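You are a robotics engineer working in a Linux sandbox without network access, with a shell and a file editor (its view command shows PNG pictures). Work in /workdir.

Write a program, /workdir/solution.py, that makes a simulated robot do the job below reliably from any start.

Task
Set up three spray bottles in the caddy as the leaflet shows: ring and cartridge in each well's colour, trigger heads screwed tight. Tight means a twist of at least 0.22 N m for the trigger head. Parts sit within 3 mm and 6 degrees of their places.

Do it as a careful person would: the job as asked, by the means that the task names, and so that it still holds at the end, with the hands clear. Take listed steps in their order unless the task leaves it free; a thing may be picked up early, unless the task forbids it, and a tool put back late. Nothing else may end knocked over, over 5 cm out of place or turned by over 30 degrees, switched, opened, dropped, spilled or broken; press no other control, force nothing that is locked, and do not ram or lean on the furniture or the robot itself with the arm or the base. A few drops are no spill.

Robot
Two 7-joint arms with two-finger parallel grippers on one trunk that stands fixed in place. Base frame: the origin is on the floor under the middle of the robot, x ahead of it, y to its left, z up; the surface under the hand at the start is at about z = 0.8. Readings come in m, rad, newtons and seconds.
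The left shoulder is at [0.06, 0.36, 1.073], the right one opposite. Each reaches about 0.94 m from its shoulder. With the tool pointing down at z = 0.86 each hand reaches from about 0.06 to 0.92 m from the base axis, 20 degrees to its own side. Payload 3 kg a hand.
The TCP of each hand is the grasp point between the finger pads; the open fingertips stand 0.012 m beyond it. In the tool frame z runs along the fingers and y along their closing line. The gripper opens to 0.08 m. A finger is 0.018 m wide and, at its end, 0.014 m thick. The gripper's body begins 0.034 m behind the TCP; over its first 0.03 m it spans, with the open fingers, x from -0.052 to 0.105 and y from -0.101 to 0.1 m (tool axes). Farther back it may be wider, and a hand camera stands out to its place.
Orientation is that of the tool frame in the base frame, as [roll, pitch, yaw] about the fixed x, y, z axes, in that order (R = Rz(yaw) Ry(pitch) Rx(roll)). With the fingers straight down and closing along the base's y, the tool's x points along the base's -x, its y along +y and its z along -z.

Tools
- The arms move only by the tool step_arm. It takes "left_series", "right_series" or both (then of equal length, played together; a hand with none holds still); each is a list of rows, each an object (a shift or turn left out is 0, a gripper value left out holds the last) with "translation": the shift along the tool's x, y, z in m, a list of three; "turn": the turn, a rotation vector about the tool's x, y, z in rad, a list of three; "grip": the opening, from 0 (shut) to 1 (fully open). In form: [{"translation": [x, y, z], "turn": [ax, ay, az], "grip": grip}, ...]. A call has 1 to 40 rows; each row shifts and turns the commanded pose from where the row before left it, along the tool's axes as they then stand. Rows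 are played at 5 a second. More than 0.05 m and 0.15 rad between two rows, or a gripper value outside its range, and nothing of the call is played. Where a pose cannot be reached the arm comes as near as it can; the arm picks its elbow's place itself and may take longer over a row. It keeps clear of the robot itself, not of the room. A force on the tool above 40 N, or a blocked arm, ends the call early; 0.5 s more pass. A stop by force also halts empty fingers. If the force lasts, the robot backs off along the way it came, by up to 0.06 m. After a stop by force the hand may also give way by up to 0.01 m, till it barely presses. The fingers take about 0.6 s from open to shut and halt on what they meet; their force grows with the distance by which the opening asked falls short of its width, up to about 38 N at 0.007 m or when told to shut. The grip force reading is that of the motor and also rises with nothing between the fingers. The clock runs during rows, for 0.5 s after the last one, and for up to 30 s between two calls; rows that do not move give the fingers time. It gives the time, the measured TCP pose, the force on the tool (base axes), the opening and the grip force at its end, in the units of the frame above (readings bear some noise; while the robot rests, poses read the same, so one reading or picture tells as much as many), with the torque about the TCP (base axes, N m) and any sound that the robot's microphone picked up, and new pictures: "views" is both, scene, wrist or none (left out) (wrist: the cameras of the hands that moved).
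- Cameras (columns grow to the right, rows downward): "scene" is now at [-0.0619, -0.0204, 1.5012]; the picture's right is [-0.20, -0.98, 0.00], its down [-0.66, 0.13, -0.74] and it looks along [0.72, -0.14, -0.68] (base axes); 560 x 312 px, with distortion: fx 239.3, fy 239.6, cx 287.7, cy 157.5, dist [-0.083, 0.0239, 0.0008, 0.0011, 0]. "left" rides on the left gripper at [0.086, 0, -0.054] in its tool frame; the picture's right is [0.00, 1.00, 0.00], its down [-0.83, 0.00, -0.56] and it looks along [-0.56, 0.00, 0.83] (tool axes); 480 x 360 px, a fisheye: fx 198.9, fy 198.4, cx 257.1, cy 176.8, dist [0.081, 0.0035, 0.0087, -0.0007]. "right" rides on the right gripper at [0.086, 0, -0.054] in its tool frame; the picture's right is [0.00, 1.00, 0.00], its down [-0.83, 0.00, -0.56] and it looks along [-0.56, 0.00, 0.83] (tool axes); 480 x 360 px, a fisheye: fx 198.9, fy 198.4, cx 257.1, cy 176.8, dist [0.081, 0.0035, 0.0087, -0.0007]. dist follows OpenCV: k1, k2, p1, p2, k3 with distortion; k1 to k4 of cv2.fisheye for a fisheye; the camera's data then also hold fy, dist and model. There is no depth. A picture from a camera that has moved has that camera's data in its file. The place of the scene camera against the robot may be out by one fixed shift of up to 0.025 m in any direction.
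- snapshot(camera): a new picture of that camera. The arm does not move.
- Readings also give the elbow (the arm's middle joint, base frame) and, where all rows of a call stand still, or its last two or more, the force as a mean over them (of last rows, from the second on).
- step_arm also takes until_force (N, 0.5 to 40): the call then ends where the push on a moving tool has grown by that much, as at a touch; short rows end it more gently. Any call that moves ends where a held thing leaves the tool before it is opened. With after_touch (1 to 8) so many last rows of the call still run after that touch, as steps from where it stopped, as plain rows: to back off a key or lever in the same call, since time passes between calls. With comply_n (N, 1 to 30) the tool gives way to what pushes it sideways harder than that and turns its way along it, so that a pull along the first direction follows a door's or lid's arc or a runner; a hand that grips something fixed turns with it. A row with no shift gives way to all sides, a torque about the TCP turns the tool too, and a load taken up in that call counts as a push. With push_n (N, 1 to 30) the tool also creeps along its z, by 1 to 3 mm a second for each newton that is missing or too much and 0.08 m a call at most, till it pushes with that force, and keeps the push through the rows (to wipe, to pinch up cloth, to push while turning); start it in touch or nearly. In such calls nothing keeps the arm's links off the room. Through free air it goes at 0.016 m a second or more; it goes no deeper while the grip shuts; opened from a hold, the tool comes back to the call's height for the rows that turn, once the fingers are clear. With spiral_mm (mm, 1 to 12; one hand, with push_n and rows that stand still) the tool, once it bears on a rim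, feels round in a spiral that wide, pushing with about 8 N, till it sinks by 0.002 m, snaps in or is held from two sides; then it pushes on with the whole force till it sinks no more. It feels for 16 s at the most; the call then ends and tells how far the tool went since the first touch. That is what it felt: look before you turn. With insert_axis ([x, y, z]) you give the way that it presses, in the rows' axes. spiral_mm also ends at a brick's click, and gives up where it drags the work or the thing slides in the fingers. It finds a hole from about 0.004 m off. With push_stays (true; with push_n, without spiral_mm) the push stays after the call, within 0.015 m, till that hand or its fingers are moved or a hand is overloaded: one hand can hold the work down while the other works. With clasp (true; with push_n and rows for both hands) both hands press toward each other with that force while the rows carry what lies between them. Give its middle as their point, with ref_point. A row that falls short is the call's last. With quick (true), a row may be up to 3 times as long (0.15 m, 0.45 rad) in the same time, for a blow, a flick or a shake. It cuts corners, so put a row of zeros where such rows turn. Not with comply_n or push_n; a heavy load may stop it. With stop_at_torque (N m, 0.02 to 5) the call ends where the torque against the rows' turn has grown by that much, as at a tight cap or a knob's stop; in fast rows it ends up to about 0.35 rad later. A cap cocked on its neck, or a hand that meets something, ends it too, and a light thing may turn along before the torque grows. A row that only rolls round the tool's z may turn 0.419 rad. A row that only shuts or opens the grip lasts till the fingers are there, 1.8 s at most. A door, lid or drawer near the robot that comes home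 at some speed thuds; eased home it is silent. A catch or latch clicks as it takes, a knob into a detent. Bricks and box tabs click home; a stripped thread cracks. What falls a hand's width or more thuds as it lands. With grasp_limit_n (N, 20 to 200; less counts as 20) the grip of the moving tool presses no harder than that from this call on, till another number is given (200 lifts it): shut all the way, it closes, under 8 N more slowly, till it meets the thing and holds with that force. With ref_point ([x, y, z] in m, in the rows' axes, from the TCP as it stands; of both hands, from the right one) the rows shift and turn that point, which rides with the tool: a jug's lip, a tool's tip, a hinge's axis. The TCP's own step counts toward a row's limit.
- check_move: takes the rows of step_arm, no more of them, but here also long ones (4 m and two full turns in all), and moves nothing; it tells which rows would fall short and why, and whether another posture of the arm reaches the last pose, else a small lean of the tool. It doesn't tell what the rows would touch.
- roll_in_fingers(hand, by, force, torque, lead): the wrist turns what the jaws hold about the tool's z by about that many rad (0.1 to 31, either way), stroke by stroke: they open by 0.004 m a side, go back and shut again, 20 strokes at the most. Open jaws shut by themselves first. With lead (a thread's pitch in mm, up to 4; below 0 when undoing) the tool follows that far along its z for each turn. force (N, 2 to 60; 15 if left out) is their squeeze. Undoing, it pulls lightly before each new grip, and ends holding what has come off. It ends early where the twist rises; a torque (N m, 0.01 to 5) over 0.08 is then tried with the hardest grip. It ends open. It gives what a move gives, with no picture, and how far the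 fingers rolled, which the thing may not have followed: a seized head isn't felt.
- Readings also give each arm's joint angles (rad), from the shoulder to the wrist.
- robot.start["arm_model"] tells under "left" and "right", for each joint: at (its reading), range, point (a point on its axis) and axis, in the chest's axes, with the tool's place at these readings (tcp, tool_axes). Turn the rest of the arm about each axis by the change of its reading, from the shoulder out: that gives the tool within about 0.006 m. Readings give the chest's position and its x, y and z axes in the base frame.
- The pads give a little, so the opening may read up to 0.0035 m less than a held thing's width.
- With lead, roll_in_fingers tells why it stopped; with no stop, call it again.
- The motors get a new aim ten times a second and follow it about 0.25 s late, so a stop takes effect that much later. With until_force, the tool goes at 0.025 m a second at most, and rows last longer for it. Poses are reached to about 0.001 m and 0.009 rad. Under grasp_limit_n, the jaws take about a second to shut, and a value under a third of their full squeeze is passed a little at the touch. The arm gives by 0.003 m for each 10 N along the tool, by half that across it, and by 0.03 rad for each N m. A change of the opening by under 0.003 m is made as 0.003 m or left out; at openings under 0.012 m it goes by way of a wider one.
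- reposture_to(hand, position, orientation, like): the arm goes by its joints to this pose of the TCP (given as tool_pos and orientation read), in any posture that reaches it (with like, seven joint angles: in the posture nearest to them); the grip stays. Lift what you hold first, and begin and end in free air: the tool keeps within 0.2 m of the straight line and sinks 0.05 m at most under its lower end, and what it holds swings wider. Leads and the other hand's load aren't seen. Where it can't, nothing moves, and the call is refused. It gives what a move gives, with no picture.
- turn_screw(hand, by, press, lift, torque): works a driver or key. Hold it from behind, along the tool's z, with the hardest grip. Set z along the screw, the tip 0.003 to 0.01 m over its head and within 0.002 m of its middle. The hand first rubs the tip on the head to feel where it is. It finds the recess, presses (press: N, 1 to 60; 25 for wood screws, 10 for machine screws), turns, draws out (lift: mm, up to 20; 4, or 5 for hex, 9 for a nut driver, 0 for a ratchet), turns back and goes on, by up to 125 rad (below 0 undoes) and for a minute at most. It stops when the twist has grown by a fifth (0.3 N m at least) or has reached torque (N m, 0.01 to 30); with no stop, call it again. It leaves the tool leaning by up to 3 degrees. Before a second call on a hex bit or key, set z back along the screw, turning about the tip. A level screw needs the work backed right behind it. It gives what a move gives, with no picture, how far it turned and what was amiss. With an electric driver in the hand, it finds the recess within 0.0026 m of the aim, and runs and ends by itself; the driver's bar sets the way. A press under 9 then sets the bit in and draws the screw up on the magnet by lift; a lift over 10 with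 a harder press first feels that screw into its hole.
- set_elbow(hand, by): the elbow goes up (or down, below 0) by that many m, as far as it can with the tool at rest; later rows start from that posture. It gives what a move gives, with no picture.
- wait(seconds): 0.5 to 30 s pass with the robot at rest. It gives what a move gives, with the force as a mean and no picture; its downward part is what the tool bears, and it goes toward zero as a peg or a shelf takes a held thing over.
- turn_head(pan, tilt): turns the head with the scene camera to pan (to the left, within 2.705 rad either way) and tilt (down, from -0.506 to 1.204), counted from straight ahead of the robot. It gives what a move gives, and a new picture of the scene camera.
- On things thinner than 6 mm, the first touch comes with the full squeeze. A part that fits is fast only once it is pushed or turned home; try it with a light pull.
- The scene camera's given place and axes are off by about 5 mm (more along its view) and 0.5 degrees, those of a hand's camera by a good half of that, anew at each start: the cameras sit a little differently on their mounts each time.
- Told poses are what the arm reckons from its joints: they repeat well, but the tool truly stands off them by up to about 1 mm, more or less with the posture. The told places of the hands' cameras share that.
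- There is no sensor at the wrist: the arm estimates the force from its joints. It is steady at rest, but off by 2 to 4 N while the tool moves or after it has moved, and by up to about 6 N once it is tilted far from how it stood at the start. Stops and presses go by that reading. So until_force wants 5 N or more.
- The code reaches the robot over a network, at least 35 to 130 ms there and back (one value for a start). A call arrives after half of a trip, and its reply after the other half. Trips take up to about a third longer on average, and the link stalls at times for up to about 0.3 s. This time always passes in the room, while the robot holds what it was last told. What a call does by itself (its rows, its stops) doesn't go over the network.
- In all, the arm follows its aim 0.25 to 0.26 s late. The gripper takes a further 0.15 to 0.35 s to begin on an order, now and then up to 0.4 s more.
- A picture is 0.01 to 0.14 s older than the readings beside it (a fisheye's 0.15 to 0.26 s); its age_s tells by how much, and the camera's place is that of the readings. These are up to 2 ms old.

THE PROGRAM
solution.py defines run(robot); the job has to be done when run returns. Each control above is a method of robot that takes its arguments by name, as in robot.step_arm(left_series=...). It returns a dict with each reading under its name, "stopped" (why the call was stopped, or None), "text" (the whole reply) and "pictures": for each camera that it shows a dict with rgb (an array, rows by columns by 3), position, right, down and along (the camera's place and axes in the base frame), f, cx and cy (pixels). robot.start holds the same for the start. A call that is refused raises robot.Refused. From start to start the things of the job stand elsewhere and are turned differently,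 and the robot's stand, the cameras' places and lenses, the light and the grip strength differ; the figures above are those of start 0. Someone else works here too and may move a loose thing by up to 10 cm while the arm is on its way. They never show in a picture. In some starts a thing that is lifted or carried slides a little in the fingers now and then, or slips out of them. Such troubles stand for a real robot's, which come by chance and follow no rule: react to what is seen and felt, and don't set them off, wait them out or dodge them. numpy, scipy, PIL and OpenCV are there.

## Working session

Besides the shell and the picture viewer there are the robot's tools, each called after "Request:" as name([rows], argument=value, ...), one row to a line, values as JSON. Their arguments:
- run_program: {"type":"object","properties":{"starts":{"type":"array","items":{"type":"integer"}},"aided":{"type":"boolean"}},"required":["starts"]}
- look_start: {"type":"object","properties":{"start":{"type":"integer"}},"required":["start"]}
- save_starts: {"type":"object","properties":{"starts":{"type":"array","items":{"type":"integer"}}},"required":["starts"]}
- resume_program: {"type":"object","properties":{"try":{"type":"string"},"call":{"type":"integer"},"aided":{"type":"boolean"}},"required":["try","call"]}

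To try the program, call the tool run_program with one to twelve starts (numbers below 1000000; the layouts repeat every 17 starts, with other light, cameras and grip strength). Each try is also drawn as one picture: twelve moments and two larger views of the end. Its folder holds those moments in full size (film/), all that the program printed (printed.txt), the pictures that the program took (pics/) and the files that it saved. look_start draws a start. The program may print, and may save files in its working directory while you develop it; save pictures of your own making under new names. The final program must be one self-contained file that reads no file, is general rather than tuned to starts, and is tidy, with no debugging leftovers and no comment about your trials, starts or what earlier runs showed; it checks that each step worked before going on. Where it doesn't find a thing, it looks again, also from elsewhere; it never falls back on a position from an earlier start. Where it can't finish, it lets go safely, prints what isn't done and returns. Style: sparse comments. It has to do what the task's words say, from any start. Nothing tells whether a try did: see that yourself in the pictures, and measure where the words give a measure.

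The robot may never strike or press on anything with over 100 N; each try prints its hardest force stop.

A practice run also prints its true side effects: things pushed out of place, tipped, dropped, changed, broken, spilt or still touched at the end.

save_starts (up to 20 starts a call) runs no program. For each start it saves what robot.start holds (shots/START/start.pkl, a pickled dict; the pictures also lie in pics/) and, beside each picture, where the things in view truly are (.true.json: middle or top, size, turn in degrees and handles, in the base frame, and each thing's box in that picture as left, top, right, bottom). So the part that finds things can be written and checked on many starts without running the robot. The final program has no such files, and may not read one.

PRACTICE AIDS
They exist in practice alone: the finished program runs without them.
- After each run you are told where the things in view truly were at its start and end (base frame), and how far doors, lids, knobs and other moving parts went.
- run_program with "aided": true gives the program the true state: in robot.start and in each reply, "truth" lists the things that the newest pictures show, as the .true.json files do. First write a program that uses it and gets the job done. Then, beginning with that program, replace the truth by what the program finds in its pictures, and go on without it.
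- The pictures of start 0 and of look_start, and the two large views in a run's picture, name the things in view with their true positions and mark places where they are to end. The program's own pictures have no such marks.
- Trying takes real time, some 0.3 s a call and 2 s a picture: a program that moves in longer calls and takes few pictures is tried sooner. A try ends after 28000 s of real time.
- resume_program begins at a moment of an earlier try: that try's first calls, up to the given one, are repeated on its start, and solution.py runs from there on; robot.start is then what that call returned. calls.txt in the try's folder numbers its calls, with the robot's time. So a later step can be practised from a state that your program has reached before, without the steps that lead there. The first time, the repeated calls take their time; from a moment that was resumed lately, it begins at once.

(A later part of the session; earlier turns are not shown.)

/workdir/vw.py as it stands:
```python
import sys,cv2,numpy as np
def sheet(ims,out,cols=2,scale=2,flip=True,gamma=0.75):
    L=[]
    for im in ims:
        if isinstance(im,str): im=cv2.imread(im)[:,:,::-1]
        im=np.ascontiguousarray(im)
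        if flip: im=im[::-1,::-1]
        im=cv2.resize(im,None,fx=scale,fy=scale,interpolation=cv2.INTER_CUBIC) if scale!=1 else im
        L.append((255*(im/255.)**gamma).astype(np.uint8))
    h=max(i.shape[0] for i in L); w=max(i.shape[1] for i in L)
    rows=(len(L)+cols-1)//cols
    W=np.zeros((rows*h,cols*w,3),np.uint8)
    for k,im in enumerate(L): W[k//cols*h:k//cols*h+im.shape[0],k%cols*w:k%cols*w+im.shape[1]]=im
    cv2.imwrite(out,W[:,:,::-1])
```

```bash
cd /workdir; cat src/d_arm.py src/g_scene.py src/h_eyes.py
```

```text
# ---------------------------------------------------------------- arms and room

class Arm:
    HOME = np.array([0, 0, 0, 1.9, 0, 1.25, -0.78])
    STIFF = np.array([1, 0.3, 2, 0.3, 0.4, 0.3, 0.1])

    def __init__(self, side, start):
        model = start["arm_model"][side]
        chest = pose(start["chest position"], np.transpose(start["chest axes"]))
        self.side, self.mount = side, np.zeros(6)
        self.zero, (self.low, self.high) = np.array(model["at"]), np.transpose(model["range"])
        self.low[3] = max(self.low[3], 0.5)  # short of the straight elbow
        self.points = carry(chest, np.array(model["point"]))
        self.axes = unit(np.array(model["axis"]) @ chest[:3, :3].T)
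        self.tool = chest @ pose(model["tcp"], Rotation.from_matrix(np.transpose(model["tool_axes"])).as_matrix())
        self.shoulder = self.points[1]

    def forward(self, q):
        """Tool poses, joint axes and joint places for rows of joint angles."""
        T = np.tile(np.eye(4), (len(q), 1, 1))
        R, axes, points = T[:, :3, :3], [], []
        for axis, point, angle in zip(self.axes, self.points, (q - self.zero).T[..., None, None]):
            axes.append(R @ axis)
            points.append(R @ point + T[:, :3, 3])
            K = np.cross(np.eye(3), axis)
            R[:] = R @ (np.eye(3) + np.sin(angle) * K + (1 - np.cos(angle)) * (K @ K))
            T[:, :3, 3] = points[-1] - R @ point
        return T @ self.tool, np.stack(axes, 1), np.stack(points, 1)

    def inverse(self, T, q, rounds=30, pull=0.2):
        """Joint angles near q for the poses, and how far they fall short."""
        for left in range(rounds, 0, -1):
            now, axes, points = self.forward(q)
            error = np.c_[(T - now)[:, :3, 3], 0.2 * rotvec(T[:, :3, :3] @ now[:, :3, :3].swapaxes(1, 2))]
            Jt = np.concatenate([np.cross(axes, now[:, None, :3, 3] - points), 0.2 * axes], 2)
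            J = Jt.swapaxes(1, 2)
            ease = np.maximum(self.low + 0.4 - q, 0) - np.maximum(q - self.high + 0.4, 0)
            drift = (pull * (left > 6) * (self.STIFF * (self.HOME - q) + 4 * ease))[..., None]
            step = (drift + Jt @ np.linalg.solve(J @ Jt + 2e-4 * np.eye(6), error[..., None] - J @ drift))[..., 0]
            step /= np.maximum(1, abs(step).max(1, keepdims=True) / 0.5)
            q = np.clip(q + step, self.low + 0.06, self.high - 0.06)
        return q, np.linalg.norm(error, axis=1)

    def spare_reach(self, T):
        """How much farther the wrist could get from the shoulder with the tool at each pose."""
        local = carry(inv(T), self.shoulder[None])[:, 0]
        return 0.717 - np.hypot(np.hypot(local[:, 0], local[:, 1]) - 0.088, local[:, 2] + 0.21)

    def strain(self, q):
        room = np.minimum(q - self.low, self.high - q)
        return np.sum(self.STIFF * (q - self.HOME) ** 2 + 30 * np.maximum(0.4 - room, 0) ** 2, -1)

    def solve(self, T):
        """The easiest posture for each pose, and its strain (infinite if out of reach)."""
        goals, q = np.repeat(T, 3, 0), np.tile(self.HOME, (3 * len(T), 1))
        q[:, 0] = heading(goals[:, :3, 3] - self.shoulder)
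        q[:, 4] = np.tile((0, 1.6, -1.6), len(T))
        roll = heading((inv(self.forward(q)[0]) @ goals)[:, :3, 0])
        q[:, 6] += wrap(roll)
        q, error = self.inverse(goals, q)
        strain = np.where(error < 0.5 * MM, self.strain(q), np.inf).reshape(-1, 3)
        return q.reshape(-1, 3, 7)[np.arange(len(T)), strain.argmin(1)], strain.min(1)


def box_gaps(points, boxes, corners=itertools.repeat(0.0)):
    """Signed distance from each point to the nearest of the boxes, whose upright edges may be rounded."""
    gaps = np.full(points.shape[:-1], np.inf, points.dtype)
    for box, radius in zip(boxes.astype(points.dtype), corners):
        x, y, z = (np.maximum(low - points[..., k], points[..., k] - high) for k, (low, high) in enumerate(box))
        gaps = np.minimum(gaps, beyond(beyond(x + radius, y + radius) - radius, z))
    return gaps


def beyond(a, b):
    return np.sqrt(np.maximum(a, 0) ** 2 + np.maximum(b, 0) ** 2) + np.minimum(np.maximum(a, b), 0)


# Tool frame: palm, flange, plug, camera, boom, wrist, wrist knob. A finger counts y from its pad.
HAND = MM * np.array([[(-20, 20), (-104, 104), (-104, -35)], [(-32, 32), (-32, 32), (-105, -85)],
                      [(-54, 0), (-16, 16), (-82, -47)], [(72, 113), (-18, 18), (-85, -47)],
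                      [(20, 100), (-14, 14), (-102, -70)], [(-45, 45), (-45, 45), (-215, -105)],
                      [(0, 80), (0, 80), (-158, -112)]])
HAND_CORNERS = [radius * MM for radius in (6, 32, 4, 2, 2, 45, 28)]
FINGER = MM * np.array([[(-9, 9), (0, 14.5), (-7.5, 12)], [(-10, 10), (0, 20), (-14, -7.5)],
                        [(-11, 11), (3, 26), (-35, -14)]])
# Board frame: what the hands may come close to, and the walls, shelf and stored things that they keep off.
FLOORS = np.array([[(-0.2, 1), (-1, 2), (-1, COUNTER - MAT)], [(-0.16, 0.16), (-0.39, 0.39), (-1, 0)]])
KEEP_OFF = MM * np.array([
    [(-999, 999), (-999, -620), (-99, 999)], [(440, 999), (-999, 999), (-99, 999)], [(250, 999), (-999, 999), (590, 999)],
    [(226, 999), (-999, 999), (-99, 24)], [(210, 999), (0, 280), (-99, 52)], [(205, 999), (-430, -340), (-99, 72)],
    [(245, 999), (300, 999), (-99, 150)], [(290, 999), (140, 290), (-99, 300)], [(335, 999), (-999, 999), (-99, 300)],
    [(140, 999), (500, 999), (-99, 150)]])
FAR = 25 * MM


def hand_gaps(points, T, opening, sweep=0.0, far=14 * MM):
    """The least distance of the hand at each pose from the points; sweep adds its way in along z."""
    hand, finger = HAND.copy(), FINGER.copy()
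    hand[:, 2, 0] -= sweep
    finger[:, 2, 0] -= sweep
    half, gaps = np.broadcast_to(opening, len(T)) / 2, np.full(len(T), far)
    for k in range(0, len(T), 24):
        rows = np.arange(k, min(k + 24, len(T)))
        middles = T[rows, :3, 3] - 0.08 * T[rows, :3, 2]
        near = points[((points > middles.min(0) - 0.16) & (points < middles.max(0) + 0.16)).all(1)]
        back = inv(T[rows]).astype(np.float32)
        x, y, z = (back[:, :3, :3] @ near.T.astype(np.float32) + back[:, :3, 3:]).swapaxes(0, 1)
        pad = abs(y) - half[rows, None].astype(np.float32)
        by_hand = (z < far - 35 * MM) & (abs(y) < 104 * MM + far) & (abs(x - 30 * MM) < 84 * MM + far)
        by_finger = (z < far + 12 * MM) & (abs(x) < 11 * MM + far) & (abs(pad - 13 * MM) < 13 * MM + far)
        for close, across, boxes, corners in ((by_hand, y, hand, HAND_CORNERS), (by_finger, pad, finger, (0, 0, 0))):
            counts = close.sum(1)
            if counts.any():
                found = box_gaps(np.array([x[close], across[close], z[close]]).T, boxes, corners)
                hit = rows[counts > 0]
                gaps[hit] = np.minimum(gaps[hit], np.minimum.reduceat(found, (counts.cumsum() - counts)[counts > 0]))
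    return gaps


class World:
    """What stands in the way: the given bodies and the room around the board."""

    def __init__(self, board, bodies, zones=()):
        self.back, self.zones = inv(board.T), np.array([*KEEP_OFF, *zones])
        self.points = np.vstack([body.skin for body in (board, *bodies)])
        self.tree = cKDTree(self.points)

    def room_gaps(self, T, opening):
        """Distances of the hand from the floors and from the zones."""
        hand, finger = (np.vstack([block(*box) for box in boxes]) for boxes in (HAND, FINGER))
        finger = finger + np.broadcast_to(opening, len(T))[:, None, None] * Y / 2
        corners = np.hstack([np.tile(hand, (len(T), 1, 1)), finger, finger * (1, -1, 1)])
        corners = carry(self.back @ T, corners).astype(np.float32)
        floors = box_gaps(corners, FLOORS)
        floors[:, :len(hand)] -= 3 * MM
        return floors.min(1), box_gaps(corners, self.zones).min(1)

    def point_gaps(self, points, radius=0.0):
        """For each row of points, the least distance of balls around them from anything."""
        room = box_gaps(carry(self.back, points), np.vstack([FLOORS, self.zones]))
        things = self.tree.query(points, distance_upper_bound=radius + FAR)[0]
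        return np.minimum(np.minimum(room, things).min(-1) - radius, FAR)

    def arm_gaps(self, arm, q):
        T, _, joints = arm.forward(q)
        forearm = [joints[:, 3] + share * (joints[:, 5] - joints[:, 3]) for share in (0, 0.4, 0.7, 1)]
        return self.point_gaps(np.stack(forearm + [T[:, :3, 3] - 0.21 * T[:, :3, 2]], 1), 62 * MM)

    def gaps(self, T, opening, load=None):
        """The least distance of the hand, and of the points that it carries, from anything."""
        gaps = np.min([*self.room_gaps(T, opening), hand_gaps(self.points, T, opening, far=FAR)], 0)
        return gaps if load is None else np.minimum(gaps, self.point_gaps(carry(T, load)))


# ---------------------------------------------------------------- what is where

NAMES = ["bottle"] * 3 + ["head"] * 3 + [f"{colour} {kind}" for kind in ("ring", "cartridge") for colour in COLOURS]
SEAT = {"bottle": 4 * MM, "ring": 86.4 * MM, "cartridge": 70.2 * MM, "head": 9 * MM}
MOUTH = {"bottle": 37 * MM, "ring": 30 * MM, "cartridge": 32 * MM, "head": 105 * MM, "post": 110.5 * MM}
THREAD_TURN, THREAD_TRAVEL = 619 * DEG, 5 * MM  # of a head, from the first touch till it is tight
CARTRIDGE_DROP = 14 * MM
LEAFLET_SIDE = [(-0.25, 0.25), (0.4, 1), (-1, 0.26)]


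class Well:
    """A well of the caddy, its colour, and the parts that sit in it."""

    def __init__(self, caddy, place, colour):
        self.caddy, self.place, self.colour, self.parts = caddy, place, colour, {}
        self.unsure = False  # the top part has yet to be pressed home or screwed tight
        self.turn_left = 0.0  # the least that its head has yet to be turned

    def seat(self, kind):
        T = self.caddy.T @ pose(self.place * (MM, MM, 0) + SEAT["bottle"] * Z)
        if "bottle" in self.parts:
            T[:3, 3] = self.parts["bottle"].T[:3, 3]
        return T if kind == "bottle" else T @ shift(Z, SEAT[kind]) @ turn(Z, np.pi * (kind == "head"))

    @property
    def top(self):
        return list(self.parts.values())[-1] if self.parts else None

    def put(self, body, unsure):
        self.parts[body.kind], self.unsure = body, unsure

    def name(self, kind):
        return f"{self.colour} {kind}" if kind in ("ring", "cartridge") else kind


class Scene:
    def __init__(self, board, caddy):
        self.board, self.caddy = board, caddy
        self.fixed, self.loose, self.wells, self.zones = [caddy], [], [], [LEAFLET_SIDE]

    def seated(self):
        return [part for well in self.wells for part in well.parts.values()]

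    def bodies(self, *but):
        return [body for body in self.fixed + self.seated() + self.loose if body not in but]

    def missing(self):
        names = list(NAMES)
        for body in self.seated() + self.loose:
            names.remove(body.name)
        return names

    def stage(self):
        """The kind of part whose turn it is, or None when all are in."""
        return next((kind for kind in PARTS if any(kind not in well.parts for well in self.wells)), None)

    def move_caddy(self, T):
        change = T @ inv(self.caddy.T)
        for body in [self.caddy] + self.seated():
            body.T = change @ body.T

    def world(self, *but):
        return World(self.board, self.bodies(*but), self.zones)

    def later(self, body):
        """The world as it will be when it is the body's turn."""
        if body.kind == self.stage():
            return self.world(body)
        stage = PARTS.index(body.kind)
        filled = [Body(well.name(kind), well.seat(kind)) for well in self.wells for kind in PARTS[:stage]]
        waiting = [other for other in self.loose if other is not body and PARTS.index(other.kind) >= stage]
        return World(self.board, self.fixed + filled + waiting, self.zones)

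    def post_poses(self):
        return [self.board.T @ pose(post * MM + 4 * MM * Z) for post in POSTS]

    def vacant(self, places):
        """Those of the places at which no loose head stands."""
        return [T for T in places if all(apart(T, body.T)[0] > 30 * MM for body in filter(standing, self.loose))]

    def post_goal(self, arms, world):
        """The free posts in which a head can be stood and then taken from above."""
        poses = spun(self.vacant(self.post_poses()), 24)
        holds = HOLDS["standing head"]
        cost = np.min([reach(arm, world, poses, holds, holds.cost, LIFT)[0].min(1) for arm in arms], 0)
        return Goal("post", poses, MOUTH["post"], cost, -25 * MM * self.board.T[:3, 0])

    def goal_for(self, arms, world, body):
        """Where the body has to go next. A lying head is stood in a post, to be taken from above."""
        if body.kind == "head" and not standing(body):
            return self.post_goal(arms, world)
        release = {"head": shift(Z, THREAD_TRAVEL) @ turn(Z, THREAD_TURN), "cartridge": shift(Z, CARTRIDGE_DROP)}
        poses = [well.seat(body.kind) @ release.get(body.kind, pose()) for well in self.wells
                 if well.name(body.kind) == body.name and body.kind not in well.parts]
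        beside = 50 * MM * self.board.T[:3, 0] * (body.kind == "head")  # to see the tube against the mat
        return Goal("well", spun(poses, SPINS[body.kind]), MOUTH[body.kind], beside=beside)

    def layby_for(self, arms, body, avoid=()):
        later = self.later(body)
        others = np.vstack([np.empty((0, 3)), *avoid])
        return layby(arms, self.board, self.world(body), later, body, self.goal_for(arms, later, body), others)

    def well_at(self, T):
        return min(self.wells, key=lambda well: np.linalg.norm((well.seat("bottle") - T)[:2, 3]))


# ---------------------------------------------------------------- getting about and looking

# Board frame: where the hands look from (x, y, height over the mat, yaw in degrees).
SURVEY = {"right": ((0.02, 0, 0.25, 180), (0, -0.22, 0.25, 90), (-0.05, 0, 0.25, 0), (-0.03, -0.3, 0.25, 0),
                    (0, -0.27, 0.25, -90)),
          "left": ((-0.07, 0.36, 0.3, 90), (0.02, 0.3, 0.3, 180), (-0.12, 0.42, 0.3, 0), (-0.08, 0.08, 0.25, -20),
                   (-0.02, 0.2, 0.27, -90))}
SEATED = np.array([2 * MM, 2 * MM, 0.1 * MM, 0.05 * DEG, 0.05 * DEG, 0.1 * DEG])


class Scout:
    """Moves the hands clear of what is known, and keeps the scene up to date."""

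    def __init__(self, robot):
        self.rig = Rig(robot)
        self.arms = self.rig.arms
        self.scene, self.askew = None, itertools.cycle((0, 0, -35, 35))
        self.plan = self.grip = None  # the plan under way, and the pose of its part in the tool frame

    def held(self):
        return [] if self.grip is None else [self.plan.body]

    def load(self, arm):
        if self.grip is not None and arm is self.plan.arm:
            return carry(self.grip, self.plan.body.shape.skin[::4])
        return None

    def go(self, arm, T, q):
        begin, stops = self.rig.joints(arm), [q]
        if self.scene:
            stops = route(arm, self.scene.world(), begin, q, self.rig.width(arm), self.load(arm))
        if not stops:
            raise Trouble(f"there is no clear way for the {arm.side} arm")
        for via in stops[:-1]:
            self.rig.swing(arm, via)
        self.rig.swing(arm, q, T)

    def park(self, arm):
        T = pose((0.3, np.sign(arm.shoulder[1]) * 0.45, 1.25)) @ DOWN
        if not within(self.rig.tool(arm), T, 20 * MM, 0.2):
            self.go(arm, T, arm.solve(T[None])[0][0])

    def travel(self, arm, T, near):
        """Takes the tool to the pose, in a posture near the given one, with the other arm out of the way."""
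        for other in self.arms:
            if other is not arm:
                self.park(other)
        self.go(arm, T, arm.inverse(T[None], near[None], 15, 0)[0][0])

    def view_from(self, arms, place, yaw):
        """Looks down from the place, higher or leaning where it has to. Gives a list of one view or none."""
        for higher, tilt, arm in itertools.product((0, 0.07), (0, 12, 24, 36), arms):
            sideways = unit(np.cross(place - arm.shoulder, Z))
            T = pose(place + higher * Z) @ turn(sideways, tilt * DEG) @ turn(Z, yaw) @ DOWN
            q, strain = arm.solve(T[None])
            if not np.isfinite(strain[0]) or arm.spare_reach(T[None])[0] < 10 * MM:
                continue
            if self.scene:
                world = self.scene.world()
                if min(world.gaps(T[None], Rig.SPAN)[0], world.arm_gaps(arm, q)[0]) < 15 * MM:
                    continue
            self.travel(arm, T, q[0])
            return [self.rig.look(arm)]
        return []

    def views_around(self, point):
        arms = sorted(self.arms, key=lambda arm: abs(arm.shoulder[1] - point[1]))
        return [view for yaw in np.array((-90, 0, 90, 180)) * DEG for view in self.view_from(
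            arms, np.r_[point[:2] - 0.04 * np.array([np.cos(yaw), np.sin(yaw)]), MAT + 0.21], yaw)]

    def views_all_over(self):
        board, askew = self.scene.board.T, next(self.askew)
        arms = sorted(self.arms, key=lambda arm: self.rig.tool(arm)[0, 3], reverse=True)
        return [view for arm in arms for *place, yaw in SURVEY[arm.side] for view in self.view_from(
            [arm], carry(board, np.array(place)), heading(board[:3, 0]) + (yaw + askew) * DEG)]

    def find_caddy(self):
        for arm in self.arms:
            self.rig.slide(arm, [shift(Z, max(1.18 - self.rig.tool(arm)[2, 3], 0)) @ self.rig.tool(arm)])
        for y in (-0.18, 0.05, -0.35):
            caddy, views = Body("caddy", pose((0.6, y, MAT))), self.view_from(self.arms, np.array([0.58, y, 1.22]), 0)
            if views and locate(caddy, views, yaws=range(-90, 90, 4), anew=True):
                return caddy
        raise Trouble("the caddy is not to be seen")

    def survey(self):
        """Finds the caddy, the board, the leaflet and the parts, and corrects the cameras' mounts."""
        caddy = self.find_caddy()
        board = Body("board", pose(caddy.T[:3, 3] + 35 * MM * X))
        scene = self.scene = Scene(board, caddy)
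        views = self.views_all_over()
        pads = [pad_view(own) for arm in self.arms if (own := [view for view in views if view.mount is arm.mount])]
        fit([caddy, board], views, FLAT, pad_views=pads)
        if not (locate(caddy, views) and locate(board, views, [caddy], range(-8, 9, 2))):
            raise Trouble("the caddy and its board are not seen well enough")
        fit([caddy, board], views, FLAT, FINE, pad_views=pads)
        for view in views:
            view.mask()
        colours = read_labels(caddy, nearest_views(caddy, views))
        if not colours:
            raise Trouble("the labels of the wells cannot be read")
        scene.wells = [Well(caddy, place, colour) for place, colour in zip(WELLS, colours)]
        leaflet = locate_leaflet(board, [view for view in views if view.mount is self.arms[1].mount])
        if leaflet.score > 0.45:
            scene.fixed, scene.zones = [caddy, leaflet], []
        self.find_parts(views)

    def find_parts(self, views, around=None):
        """Searches the views for the missing parts, and takes a closer look at doubtful places."""
        def sift(near):
            found, guesses = search(scene.missing(), views, [scene.board] + scene.bodies(), scene.board, near)
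            scene.loose += found
            return guesses

        scene, visited = self.scene, []
        if scene.missing():
            for guess in sift(around):
                if (len(visited) < (4 if around is None else 0) and guess.name in scene.missing()
                        and all(np.linalg.norm(guess.centre - point) > 0.1 for point in visited)):
                    visited.append(guess.centre)
                    views = views + self.views_around(guess.centre)
                    sift(guess.centre)

    def review(self, around=None):
        """Looks again around a point, or all over, and brings the scene up to date."""
        scene = self.scene
        views = self.views_all_over() if around is None else self.views_around(around)

        def in_sight(body, reach):
            return nearest_views(body, views) and (around is None or np.linalg.norm((body.centre - around)[:2]) < reach)

        caddy, board = scene.caddy.at(scene.caddy.T), scene.board.at(scene.board.T)
        if in_sight(caddy, 0.25):
            if not locate(caddy, views, scene.bodies(scene.caddy)):
                raise Trouble("the caddy is not to be seen")
            scene.move_caddy(caddy.T)
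        if locate(board, views, scene.bodies(), ()):
            scene.board.T = board.T
        for body in [body for body in scene.loose if in_sight(body, 0.17)]:
            settle(body, views, [scene.board] + scene.bodies(body))
            if body.score < body.shape.enough:
                scene.loose.remove(body)
        for well in scene.wells:
            if in_sight(Body("bottle", well.seat("bottle")), 0.17):
                self.check_well(well, views)
        necks = [shift(Z, THREAD_TRAVEL) @ well.seat("head") for well in scene.wells if len(well.parts) == 3]
        for place in scene.vacant(scene.post_poses() + necks):
            if "head" in scene.missing():
                scene.loose += self.upright_head(place, views)
        self.find_parts(views, around)

    def follow_caddy(self, arm):
        """Finds the caddy again with the hand that holds a part, from straight above where it is."""
        caddy, views = self.scene.caddy.at(self.scene.caddy.T), []
        for _ in range(3):
            views.append(self.rig.look(arm))
            if locate(caddy, views, self.scene.bodies(self.scene.caddy)):
                self.scene.move_caddy(caddy.T)
                return
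            self.rig.slide(arm, [shift(Z, 45 * MM) @ self.rig.tool(arm)])

    def upright_head(self, place, views):
        """The head that the views show upright at the place, in a list of one or none."""
        others = [self.scene.board] + self.scene.bodies()
        guesses = [Body("head", T) for T in spun([place], 36)]
        near = nearest_views(guesses[0], views)
        guesses.sort(key=lambda guess: -support(guess, near, others, 2))
        for guess in guesses[:3]:
            settle(guess, views, others)
        head = max(guesses, key=lambda guess: guess.score)
        return [head] if head.score > 0.4 and standing(head) and apart(head.T, place)[0] < 25 * MM else []

    def sighted(self, body, views, slack, whole=None):
        """A copy of the body, which may be part of a whole, fitted to the views from where it was."""
        others = [other for other in [self.scene.board] + self.scene.bodies() if other not in (body, whole)]
        others += [held.at(views[0].tool @ self.grip) for held in self.held()]
        seen = body.at(body.T)
        fit([seen], views, slack, COARSE, others)
        seen.score = support(seen, views, others)
        return seen

    def track(self, body, views, slack=FLAT, share=1.0):
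        """The body's corrected pose, or None if the views do not show it."""
        seen = self.sighted(body, views, slack)
        return seen.T if seen.score > share * body.shape.enough else None

    def sits(self, body, views):
        """Whether the views show the part on its seat."""
        def tones(view, tone, *profile):
            uv = view.project(carry(body.T, MM * lathe(*profile)))[:, None]
            return sample(view.tones[..., :4], uv)[:, 0, CHANNEL[tone]] * sample(view.valid, uv)[:, 0]

        if body.kind == "ring":
            return any(np.percentile(tones(view, body.name.split()[0], (19.5, 10)), 70) > 0.25 for view in views)
        if body.kind == "cartridge":  # a dark hole in a light flange
            return any(tones(view, "white", (0, 47), (1.5, 47), (3, 47)).min()
                       < 0.55 * np.percentile(tones(view, "white", (9.5, 48.8)), 20) for view in views)
        T = self.track(body, views, SEATED if body.kind == "bottle" else FLAT, 0.8) if views else None
        return T is not None and apart(T, body.T)[0] < 4 * MM

    def check_well(self, well, views):
        """Takes the well's top part off the record if it is not there, and puts a missing one on it that is."""
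        if "head" in well.parts:
            if well.unsure:
                place, well.unsure = well.parts.pop("head").T, False
                for head in self.upright_head(place, views):
                    well.put(head, True)
            return
        if well.top and not self.sits(well.top, nearest_views(well.top, views)):
            del well.parts[well.top.kind]
            well.unsure = False
        kind = PARTS[len(well.parts)]
        body = Body(well.name(kind), well.seat(kind))
        if kind != "head" and body.name in self.scene.missing() and self.sits(body, nearest_views(body, views)):
            well.put(body, True)
```

```bash
cd /workdir; cat hook.py; grep -v -E "track|\bgrip " runs/026_start4/log.txt | cut -c1-260 | head -90
```

```text
# ======== dev hooks
import os, pickle, time, traceback
np.set_printoptions(suppress=True, linewidth=200, precision=1)
LOG = open("log.txt", "w"); SHOTS = []; STATES = []; CALLS = [0]; JOB = [None]; T0 = time.process_time()
def log(*a): print(f"[{CALLS[0]} {JOB[0].rig.now['clock']:.0f}s c{time.process_time()-T0:.0f}]", *a, file=LOG, flush=True)
class Spy:
    def __init__(s, r): s.r, s.start, s.Refused, s.last = r, r.start, r.Refused, None
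    def __getattr__(s, k):
        def f(**a):
            CALLS[0] += 1
            try: s.last = getattr(s.r, k)(**a)
            except s.Refused as e: log("  refused", k, str(e)[:100]); raise
            extra = [l[:110] for l in s.last["text"].split("\n") if "sound" in l or "heard" in l]
            if "spiral_mm" in a: log("  spiral", s.last["text"][:300].replace("\n", " "))
            if s.last["stopped"] or extra: log("  stop:", k, (s.last["stopped"] or "")[:90].replace("the force on the tool changed by as much as was asked", "F"), *extra)
            return s.last
        return f
def rel(p): return np.round((p[:3] - JOB[0].scene.board.T[:3, 3]) * 1000).astype(int)
def truth_err(b):
    tr = JOB[0].rig.robot.last.get("truth") or []
    key = {"caddy": "bottle caddy", "board": "bottle caddy board", "bottle": "square bottle", "head": "trigger head"}.get(b.name)
    if b.name == "post": return ""
    tr = [t for t in tr if (t["name"] == key if key else t["name"].startswith(b.name.split()[0]) and t["name"].endswith(b.kind))]
    if not tr: return ""
    t = min(tr, key=lambda t: np.linalg.norm(b.centre - t["centre"]))
    d = (b.centre - t["centre"]) * 1000
    return f"err{d[:2] if b.name == 'board' else d} tilt {lean(b.T)/DEG:.0f}/{t['tilt']} yaw {t['yaw']}"
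def diff(a, b):
    return f"{(a[:3, 3] - b[:3, 3]) * 1000} {rotvec(a[:3, :3] @ b[:3, :3].T) / DEG}"
def hook(cls, name):
    def deco(f):
        old = getattr(cls, name); setattr(cls, name, lambda self, *a, **k: f(old, self, *a, **k))
    return deco
def dump(job):
    sc = job.scene; B = lambda b: (b.name, b.T.copy(), b.moves)
    return dict(call=CALLS[0], board=B(sc.board), fixed=[B(b) for b in sc.fixed], loose=[B(b) for b in sc.loose], zones=sc.zones,
                wells=[(w.place, w.colour, [B(b) for b in w.parts.values()]) for w in sc.wells], mounts=[a.mount.copy() for a in job.arms], seats=[job.rig.seats[a] for a in job.arms])
def undump(d):
    def B(x):
        b = Body(x[0], x[1]); b.moves = x[2]; return b
    fixed = [B(x) for x in d["fixed"]]; sc = Scene(B(d["board"]), fixed[0]); sc.fixed, sc.zones = fixed, d["zones"]
    sc.loose = [B(x) for x in d["loose"]]
    for place, colour, parts in d["wells"]:
        w = Well(sc.caddy, place, colour); w.parts = {b.kind: b for b in map(B, parts)}; sc.wells.append(w)
    return sc
@hook(Rig, "look")
def _(old, self, arm):
    v = old(self, arm); r = self.robot.last; p = dict(r["pictures"][arm.side]); job = JOB[0]
    p["rgb"] = cv2.imencode(".png", np.asarray(p["rgb"]))[1]
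    SHOTS.append(dict(picture=p, tool=v.tool, width=self.width(arm), hand=arm.side, seat=self.seats[arm], call=CALLS[0], truth=r.get("truth"), scene=job.scene and dump(job),
                      held=job.held() and (job.plan.body.name, job.grip.copy())))
    return v
@hook(Job, "choose")
def _(old, self):
    STATES.append(dump(self)); pickle.dump((STATES, SHOTS), open("dev.pkl", "wb"))
    p = old(self); T, P = p.pick @ p.hold, p.place @ p.shut
    log(f"PLAN {p.body.name} {rel(p.body.centre)} -> {p.goal.kind} {rel(p.place[:, 3])} {p.arm.side} cost {p.cost:.0f} rough {p.rough} w{p.width*1000:.0f} o{p.opening*1000:.0f} z{p.hold[2,3]*1000:.0f} tilt {180-lean(T)/DEG:.0f}/{180-lean(P)/DEG:.0f}")
    return p
@hook(Scout, "find_parts")
def _(old, self, *a):
    old(self, *a); sc = self.scene
    log("FOUND", *[f"{b.name[0]}{b.kind[0].upper()}{rel(b.centre)[:2]}t{lean(b.T)/DEG:.0f}:{b.score:.2f}" for b in sc.loose], "missing", sc.missing(), "fixed", len(sc.fixed))
@hook(Scout, "sighted")
def _(old, self, body, views, *a):
    s = old(self, body, views, *a)
    log(f"  track {body.name} #{len(SHOTS)-1} s{s.score:.2f}", f"d{(s.centre - body.centre)[:2]*1000} {rotvec(s.T[:3,:3]@body.T[:3,:3].T)[2]/DEG:.1f}", truth_err(s))
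    return s
PATIENCE = 5
@hook(Job, "seen_grip")
def _(old, self, view, *a):
    g = old(self, view, *a); b = self.plan.body.at(view.tool @ g); head = b.kind == "head"
    log(f"  grip #{len(SHOTS)-1} w{self.rig.width(self.plan.arm)*1000:.1f} s{support(Body('held head', b.T) if head else b,[view],within=1.5):.2f}", f"tube {support(Body('tube', b.T),[view]):.2f}" * (head and a == (True,)), diff(g, self.grip), truth_err(b))
    return g
@hook(Job, "screw")
def _(old, self, well):
    arm = self.plan.arm; h = lambda: wrap(heading((inv(well.seat("head")) @ self.rig.tool(arm) @ self.grip)[:3, 0])) / DEG
    log(f"  SCREW from {h():.1f} z{self.rig.tool(arm)[2,3]:.4f} j7 {self.rig.joints(arm)[6]:.2f}"); r = old(self, well); log(f"  SCREWED to {h():.1f}"); return r
@hook(Job, "enter")
def _(old, self, plan, T, off):
    b = plan.body.at(self.rig.tool(plan.arm) @ self.grip); e = truth_err(b); old(self, plan, T, off)
    log(f"  enter left {(self.rig.tool(plan.arm) - T)[2, 3] * 1000:.1f} w{self.rig.width(plan.arm)*1000:.1f}", e)
@hook(Job, "make_fast")
def _(old, self, well): log("FAST", well.top.name); old(self, well)
@hook(Job, "step")
def _(old, self, doubt):
    try: old(self, doubt)
    except Trouble: raise
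    except Exception: log("BUG", traceback.format_exc()); print("BUG"); raise
@hook(Rig, "slide")
def _(old, self, arm, poses, *a, **k):
    r = old(self, arm, poses, *a, **k)
    if r or apart(self.tool(arm), poses[-1])[0] > 1.5 * MM: log("  slide off", diff(self.tool(arm), poses[-1]), self.read(arm, "wrist_force"))
    return r
@hook(Job, "twist")
def _(old, self, arm, *a, **k):
    r = old(self, arm, *a, **k); log(f"  twist {r[0]/DEG:.0f} z{self.rig.tool(arm)[2,3]:.4f} tq {self.rig.read(arm,'torque')[2]:.2f} w{self.rig.width(arm)*1000:.1f}"); return r
@hook(Job, "tighten")
def _(old, self, arm):
    c = CALLS[0]; r = old(self, arm); log(f"  tighten {r} steps {CALLS[0]-c} tq {self.rig.read(arm,'torque')[2]:.2f}"); return r
_init = Trouble.__init__
def _t(self, *a): _init(self, *a); log("TROUBLE", *a)
Trouble.__init__ = _t
def run(robot):
    spy = Spy(robot)
    if "arm_model" not in robot.start:
        import glob
        name, call = open("/workdir/resume.txt").read().split(); start = pickle.load(open(f"/workdir/runs/{name}/start.pkl", "rb"))
        spy.start = start; job = JOB[0] = Job(spy); job.rig.now = robot.start; CALLS[0] = int(call)
        d = [d for d in pickle.load(open(f"/workdir/runs/{name}/dev.pkl", "rb"))[0] if d["call"] == int(call)][0]
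        job.scene = undump(d)
        for arm, m, k in zip(job.arms, d["mounts"], d["seats"]): arm.mount[:] = m; job.rig.seats[arm] = k
    else:
        start = {k: v for k, v in robot.start.items() if k != "pictures"}; start["pictures"] = {h: {k: v for k, v in p.items() if k != "rgb"} for h, p in robot.start["pictures"].items()}; job = JOB[0] = Job(spy)
    pickle.dump(start, open("start.pkl", "wb"))
    try: job.run(); log("END")
    except Exception: log(traceback.format_exc()); print(traceback.format_exc()[-600:])
    finally: pickle.dump((STATES, SHOTS), open("dev.pkl", "wb"))
[46 72s c45] FOUND hH[ -4 371]t105:0.80 rC[-127 -333]t0:0.80 gC[ 124 -264]t0:0.79 bR[  56 -167]t0:0.79 hH[157   5]t100:0.78 gR[  20 -372]t0:0.77 rR[-155 -190]t0:0.77 bC[ -44 -372]t0:0.76 hH[-114  -14]t101:0.76 bB[-121  185]t0:0.69 bB[ -5 231]t0:0.68 bB[155 189
[46 72s c65] PLAN head [157   5  23] -> mat [ -85 -195   39] right cost 42 rough True w4 o80 z37 tilt 31/24
[57 123s c66] TROUBLE the fingers missed the head
[58 126s c66]   slide off [ 0.5 -2.  -2.8] [-0.1 -0.5  0.6] [ 1.  -1.2 -1.1]
[74 152s c82] FOUND hH[ -4 372]t105:0.80 rC[-127 -332]t0:0.80 gC[ 124 -263]t0:0.79 bR[  56 -165]t0:0.79 gR[  20 -371]t0:0.77 rR[-155 -189]t0:0.77 bC[ -44 -371]t0:0.76 hH[-114  -13]t101:0.76 bB[-121  186]t0:0.69 bB[ -5 233]t0:0.68 bB[155 190]t0:0.64 hH[155  -4]
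[74 152s c90] PLAN head [155  -4  25] -> mat [ 125 -345   39] right cost 33 rough True w59 o71 z125 tilt 14/11
[86 190s c91]   stop: step_arm stopped in row 3 (right hand): F; the 
[86 194s c91]   slide off [ -0.5   0.3 -59.7] [ 0.1 -0.  -0. ] [ 2.9  2.1 -0.1]
[86 194s c91] TROUBLE the right hand was stopped or lost its part on the way up
[87 194s c91]   stop: step_arm stopped in row 1 (right hand): F; the 
[87 196s c91]   slide off [ -0.2  -0.1 -68.6] [0.2 0.5 0.1] [ 1.6  0.4 -2.8]
[90 197s c92]   stop: reposture_to stopped (right hand): the held thing left the tool; the commanded pose is now the measured
[90 199s c92] TROUBLE the right arm was stopped (stopped (right hand): the held thing left the tool; the commanded pose is now the measured one)
[91 202s c92]   slide off [-0.3  4.  11.9] [ 0.3 -0.9  0.2] [ 2.1 -0.5 -1.7]
[97 213s c95] TROUBLE the head slipped out of the fingers
[111 236s c118] FOUND hH[ -4 372]t105:0.80 rC[-127 -332]t0:0.80 bR[  53 -166]t1:0.82 gR[  17 -371]t0:0.81 rR[-155 -189]t0:0.77 bC[ -44 -371]t0:0.81 hH[-114  -14]t101:0.76 bB[-121  186]t0:0.69 bB[ -5 232]t0:0.68 bB[155 190]t0:0.64 gC[ 151 -275]t93:0.69 missing 
[191 430s c193] FOUND hH[-13 379]t105:0.74 rC[-127 -333]t0:0.83 bR[  53 -166]t0:0.80 gR[  18 -372]t0:0.78 rR[-155 -190]t0:0.77 bC[ -44 -372]t0:0.81 hH[-114  -14]t102:0.76 bB[-121  185]t0:0.64 bB[ -5 231]t0:0.71 gC[ 152 -275]t95:0.69 hH[178  40]t106:0.74 missin
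[191 430s c200] PLAN head [178  40  30] -> mat [ 143 -225   38] right cost 49 rough True w4 o13 z65 tilt 26/19
[202 465s c201]   stop: step_arm stopped in row 2 (right hand): F; the 
[202 469s c201]   slide off [ 0.2 -0.8 10.5] [-0.6  0.1  0.2] [ 0.7 -1.  -0.3]
[202 469s c201] TROUBLE the hand met something on its way to the head
[205 476s c201] END
```

```bash
cd /workdir; cat dev.py | head -70; cat pl.py; cat mock.py; ls runs/026_start4 runs/026_start4/film
```

```text
import pickle,glob,os,time,sys
import numpy as np, cv2
np.set_printoptions(suppress=True,linewidth=200,precision=4)
for f in sorted(glob.glob('/workdir/src/*.py')): exec(compile(open(f).read(),f,'exec'))
from vw import sheet
SEAT0=pose((.0862,0,-.0542),Rotation.from_matrix(np.c_[[0,1,0],[-.829,0,-.559],[-.559,0,.829]]).as_matrix())@turn(X,-.2*DEG)
def load(run,widths=None,mounts=None):
    if isinstance(run,int): run=os.path.basename((glob.glob(f'/workdir/runs/018_start{run}')+glob.glob(f'/workdir/runs/019_start{run}'))[0])
    S=pickle.load(open(f'/workdir/runs/{run}/shots.pkl','rb'))
    M=mounts or {'left':np.zeros(6),'right':np.zeros(6)}
    V=[]
    for i,s in enumerate(S):
        v=View(s,pose(*s['tool']),0.08 if widths is None else widths[i],SEAT0,M[s['hand']]); v.raw=s['rgb']; v.tag=s['tag']; v.truth=s['truth']; v.hand=s['hand']; V.append(v)
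    th={(t['name'],tuple(t['centre'])):t for s in S for t in (s['truth'] or [])}
    return V,M,list(th.values())
def draw(v,bodies,k=3,crop=None,others=(),found=False,gamma=0.75):
    im=cv2.resize((255*np.clip(v.rgb/1.3,0,1)**gamma).astype(np.uint8),None,fx=k,fy=k,interpolation=cv2.INTER_CUBIC)
    for b in bodies:
        e=Edges(b,v,2,[o for o in list(bodies)+list(others) if o is not b])
        if not e.count: continue
        for p,n,m,t in zip(e.uv,e.normal,e.miss,e.trust):
            cv2.circle(im,tuple(np.round(((p+.5)*k-.5)*4).astype(int)),3,(255,255,0) if t*np.exp(-(m/.9)**2)>.4 else (255,0,255),-1,shift=2)
    if crop is not None:
        c,r=crop; c=v.project(np.array(c)); im=cv2.getRectSubPix(im,(int(2*r*k),int(2*r*k)),tuple(map(float,c*k)))
    return im
def undump(d):
    def B(x):
        b = Body(x[0], x[1]); b.moves = x[2]; return b
    fixed = [B(x) for x in d["fixed"]]; sc = Scene(B(d["board"]), fixed[0]); sc.fixed, sc.zones = fixed, d["zones"]
    sc.loose = [B(x) for x in d["loose"]]
    for place, colour, parts in d["wells"]:
        w = Well(sc.caddy, place, colour); w.parts = {b.kind: b for b in map(B, parts)}; sc.wells.append(w)
    return sc
_RUN={}
def rundata(run):
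    if run not in _RUN: _RUN[run]=pickle.load(open(f'/workdir/runs/{run}/dev.pkl','rb'))
    return _RUN[run]
def shot(run,i):
    s=rundata(run)[1][i]; p=dict(s['picture']); p['rgb']=cv2.imdecode(p['rgb'],1)
    m=np.zeros(6) if not s['scene'] else s['scene']['mounts'][s['hand']=='left'].copy()
    v=View(p,s['tool'],s['width'],s.get('seat',SEAT0),m); v.raw=p['rgb']; v.truth=s['truth']; v.hand=s['hand']; v.call=s['call']
    v.scene=undump(s['scene']) if s['scene'] else None
    v.held=Body(s['held'][0],s['tool']@s['held'][1]) if s['held'] else None
    return v
_CAL={}
def recal(run):
    if run not in _CAL:
        M={'left':np.zeros(6),'right':np.zeros(6)}; sc=undump(rundata(run)[0][0]); V=[shot(run,i) for i in range(1,11)]
        for v in V: v.mount=M[v.hand]
        pv=[pad_view([v for v in V if v.hand==h]) for h in M]
        for r in (COARSE,FINE): fit([sc.caddy,sc.board],V,FLAT,r,pad_views=pv)
        _CAL[run]=M
    return _CAL[run]
def cshot(run,i):
    v=shot(run,i); v.mount=recal(run)[v.hand]; return v
KEY={"caddy": "bottle caddy", "board": "bottle caddy board", "bottle": "square bottle", "head": "trigger head"}
def true_of(b,truth):
    key=KEY.get(b.name); L=[t for t in truth or [] if (t["name"] == key if key else t["name"].startswith(b.name.split()[0]) and t["name"].endswith(b.kind))]
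    return min(L,key=lambda t:np.linalg.norm(b.centre-t['centre'])) if L else None
from dims import *
def scene(s):
    st=pickle.load(open(f'shots/{s}/start.pkl','rb')); arms=[Arm(k,st) for k in ('right','left')]
    A=[Body(*x) for x in pickle.load(open(f'lay/{s}.pkl','rb'))]
    sc=Scene(A[0],A[1]); sc.fixed.append(A[2]); sc.loose=A[3:]; sc.wells=[Well(A[1],p,c) for p,c in zip(WELLS,('red','blue','green'))]
    return arms,sc
def at(sc,x,y): return min(sc.loose,key=lambda b:np.linalg.norm((b.centre-sc.board.T[:3,3])[:2]*1000-(x,y)))
def why(arms,w,poses,holds,n=6,rise=0):
    T=(poses[:,None]@holds.T[None]).reshape(-1,4,4); op=np.tile(holds.opening,len(poses)); k=T[:,2,2]<.2; T=T[k]; op=op[k]
    f,z=w.room_gaps(T,op); g=hand_gaps(w.points,T,op,HOVER); g0=hand_gaps(w.points,T,op)
    for i in np.argsort(-np.minimum(np.where(f>.001,1,f),np.minimum(z,g)))[:n]:
        o=''
        for a in arms:
            q,s=a.solve(T[i:i+1]); o+=f' {a.side[0]} {s[0]:.1f} arm {w.arm_gaps(a,q)[0]*1000:.0f} hov {a.inverse(T[i:i+1]@pose(-HOVER*Z),q,6)[1][0]*1000:.1f}'
        print(f'floor {f[i]*1000:.1f} zone {z[i]*1000:.0f} gap {g[i]*1000:.1f} ({g0[i]*1000:.1f}) z {np.round(T[i,:3,2],2)} x {np.round(T[i,:3,0],2)}',o)
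def top(sc,T=None,opening=.045,k=1.0,box=(-210,260,-260,260)):
    im=np.full((int((box[1]-box[0])*k),int((box[3]-box[2])*k),3),235,np.uint8); B=sc.board.T[:3,3]
    def poly(P,col,fill=True):
        P=(P-B)*1000; h=cv2.convexHull((np.c_[box[3]-P[:,1],box[1]-P[:,0]]*k*8).astype(np.int32))
        cv2.fillConvexPoly(im,h,col,cv2.LINE_AA,3) if fill else cv2.polylines(im,[h],True,col,1,cv2.LINE_AA,3)
    col=dict(red=(220,40,40),green=(30,160,60),blue=(40,80,230),white=(255,255,255),grey=(150,150,150),dark=(70,70,70),glass=(170,200,210))
    for b in [sc.board]+sc.bodies():
        for p in b.shape.pieces: poly(carry(b.T,p.corners),(190,190,170) if b.name=='caddy' else (0,0,0) if b.name=='board' and p.tone=='grey' else col[p.tone])
    if T is not None:
        for bx in HAND: poly(carry(T,block(*bx)),(255,140,0),False)
        for sg in (1,-1): poly(carry(T,(block(*FINGER[0])+Y*opening/2)*(1,sg,1)),(255,0,255),False)
    return im
from pl import *
import warnings,traceback
class Mock:
    class Refused(Exception): pass
    def __init__(s,start):
        s.start=start; s.now={k:v for k,v in start.items() if k not in('pictures',)}; s.A={k:Arm(k,start) for k in('left','right')}; s.n=0; s.short=0; s.bad=set()
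    def set(s,h,q):
        T=s.A[h].forward(q[None])[0][0]; s.now[h+'_joint angles']=q; s.now[h+'_tool_pos']=T[:3,3]; s.now[h+'_orientation']=Rotation.from_matrix(T[:3,:3]).as_euler('xyz')
    def out(s,stop=None): s.n+=1; return dict(s.now,stopped=stop)
    def reposture_to(s,hand,position,orientation,like): s.set(hand,np.array(like)); return s.out()
    def wait(s,seconds): return s.out()
    def step_arm(s,**k):
        h='left' if 'left_series' in k else 'right'; a=s.A[h]; q=np.array(s.now[h+'_joint angles']); T=a.forward(q[None])[0][0]
        for i,r in enumerate(k[h+'_series']):
            t,w=np.array(r.get('translation',[0,0,0.])),np.array(r.get('turn',[0,0,0.]))
            assert np.linalg.norm(t)<=.05 and np.linalg.norm(w)<=(.419 if not w[:2].any() and not t.any() else .15),r
            T=T@twist(np.r_[t,w])
            if 'grip' in r: assert 0<=r['grip']<=1; s.now[h+'_gripper_width']=r['grip']*.08 or s.job.plan.width-.0015
            if t.any(): q,e=a.inverse(T[None],q[None],5,0); q=q[0]; s.short=max(s.short,e[0]); e[0]>.002 and s.bad.add(' '.join(f.name for f in traceback.extract_stack()[-6:-3])+' '+s.job.plan.body.name)
            else: q=q+np.eye(7)[6]*w[2]
        s.set(h,q); return s.out('torque' if 'stop_at_torque' in k and abs(k[h+'_series'][0]['turn'][2])<.06 else None)
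class J(Job):
    def survey(self):
        for arm in self.arms: self.park(arm)
        self.scene=self.given; self.scene.zones=[]; self.views_all_over()
    def sighted(self,body,*a):
        b=body.at(body.T); b.score=1; return b
    def sits(self,*a): return True
    def seen_grip(self,*a): return self.grip
    def aim(self,*a): pass
    def follow_caddy(self,*a): pass
    def tighten(self,arm): return True
    def review(self,around=None): self.views_all_over() if around is None else self.views_around(around)
    def choose(self):
        t=time.time(); p=super().choose(); self.tc+=time.time()-t; T,P=p.pick@p.hold,p.place@p.shut
        rel=lambda x:'(%d,%d)'%tuple((x-self.scene.board.T[:3,3])[:2]*1000)
        if p.goal.kind!='well' or p.cost>12: self.o+=f' {p.body.name[0]}{p.body.kind[0].upper()}{rel(p.body.centre)}>{p.goal.kind}{rel(p.place[:3,3]) if p.goal.kind=="mat" else ""}{p.arm.side[0]}{"R%d"%(p.width*1000) if p.rough else ""} c{p.cost:.0f};'
        return p
_st=J.step
def st(self,d):
    try: _st(self,d)
    except Trouble: raise
    except Exception: print(traceback.format_exc()[-500:]); raise
J.step=st
Rig.look=lambda self,arm:None
warnings.simplefilter('ignore')
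if __name__=='__main__':
  for s in map(int,sys.argv[1:]):
    arms,sc=scene(s); r=Mock(pickle.load(open(f'shots/{s}/start.pkl','rb'))); j=r.job=J(r); j.given=sc; j.o=''; j.tc=0; t=time.time()
    import io,contextlib; f=io.StringIO()
    with contextlib.redirect_stdout(f):
        try: j.run()
        except Exception: print(traceback.format_exc()[-700:])
    L=f.getvalue().strip().split('\n'); L=list(dict.fromkeys(L))
    print(f'== {s} calls {r.n} short {r.short*1000:.1f} {r.bad or ""} {time.time()-t:.0f}s ({j.tc:.0f})',j.o,'|'.join(L).replace('All three bottles are set up.','OK'),flush=True)
runs/026_start4:
calls.txt
dev.pkl
film
film.png
log.txt
pics
printed.txt
solution.py
start.pkl

runs/026_start4/film:
00_0s.png
01_19s.png
02_38s.png
03_56s.png
04_105s.png
05_126s.png
06_177s.png
07_210s.png
08_259s.png
09_304s.png
10_394s.png
11_476s.png
```

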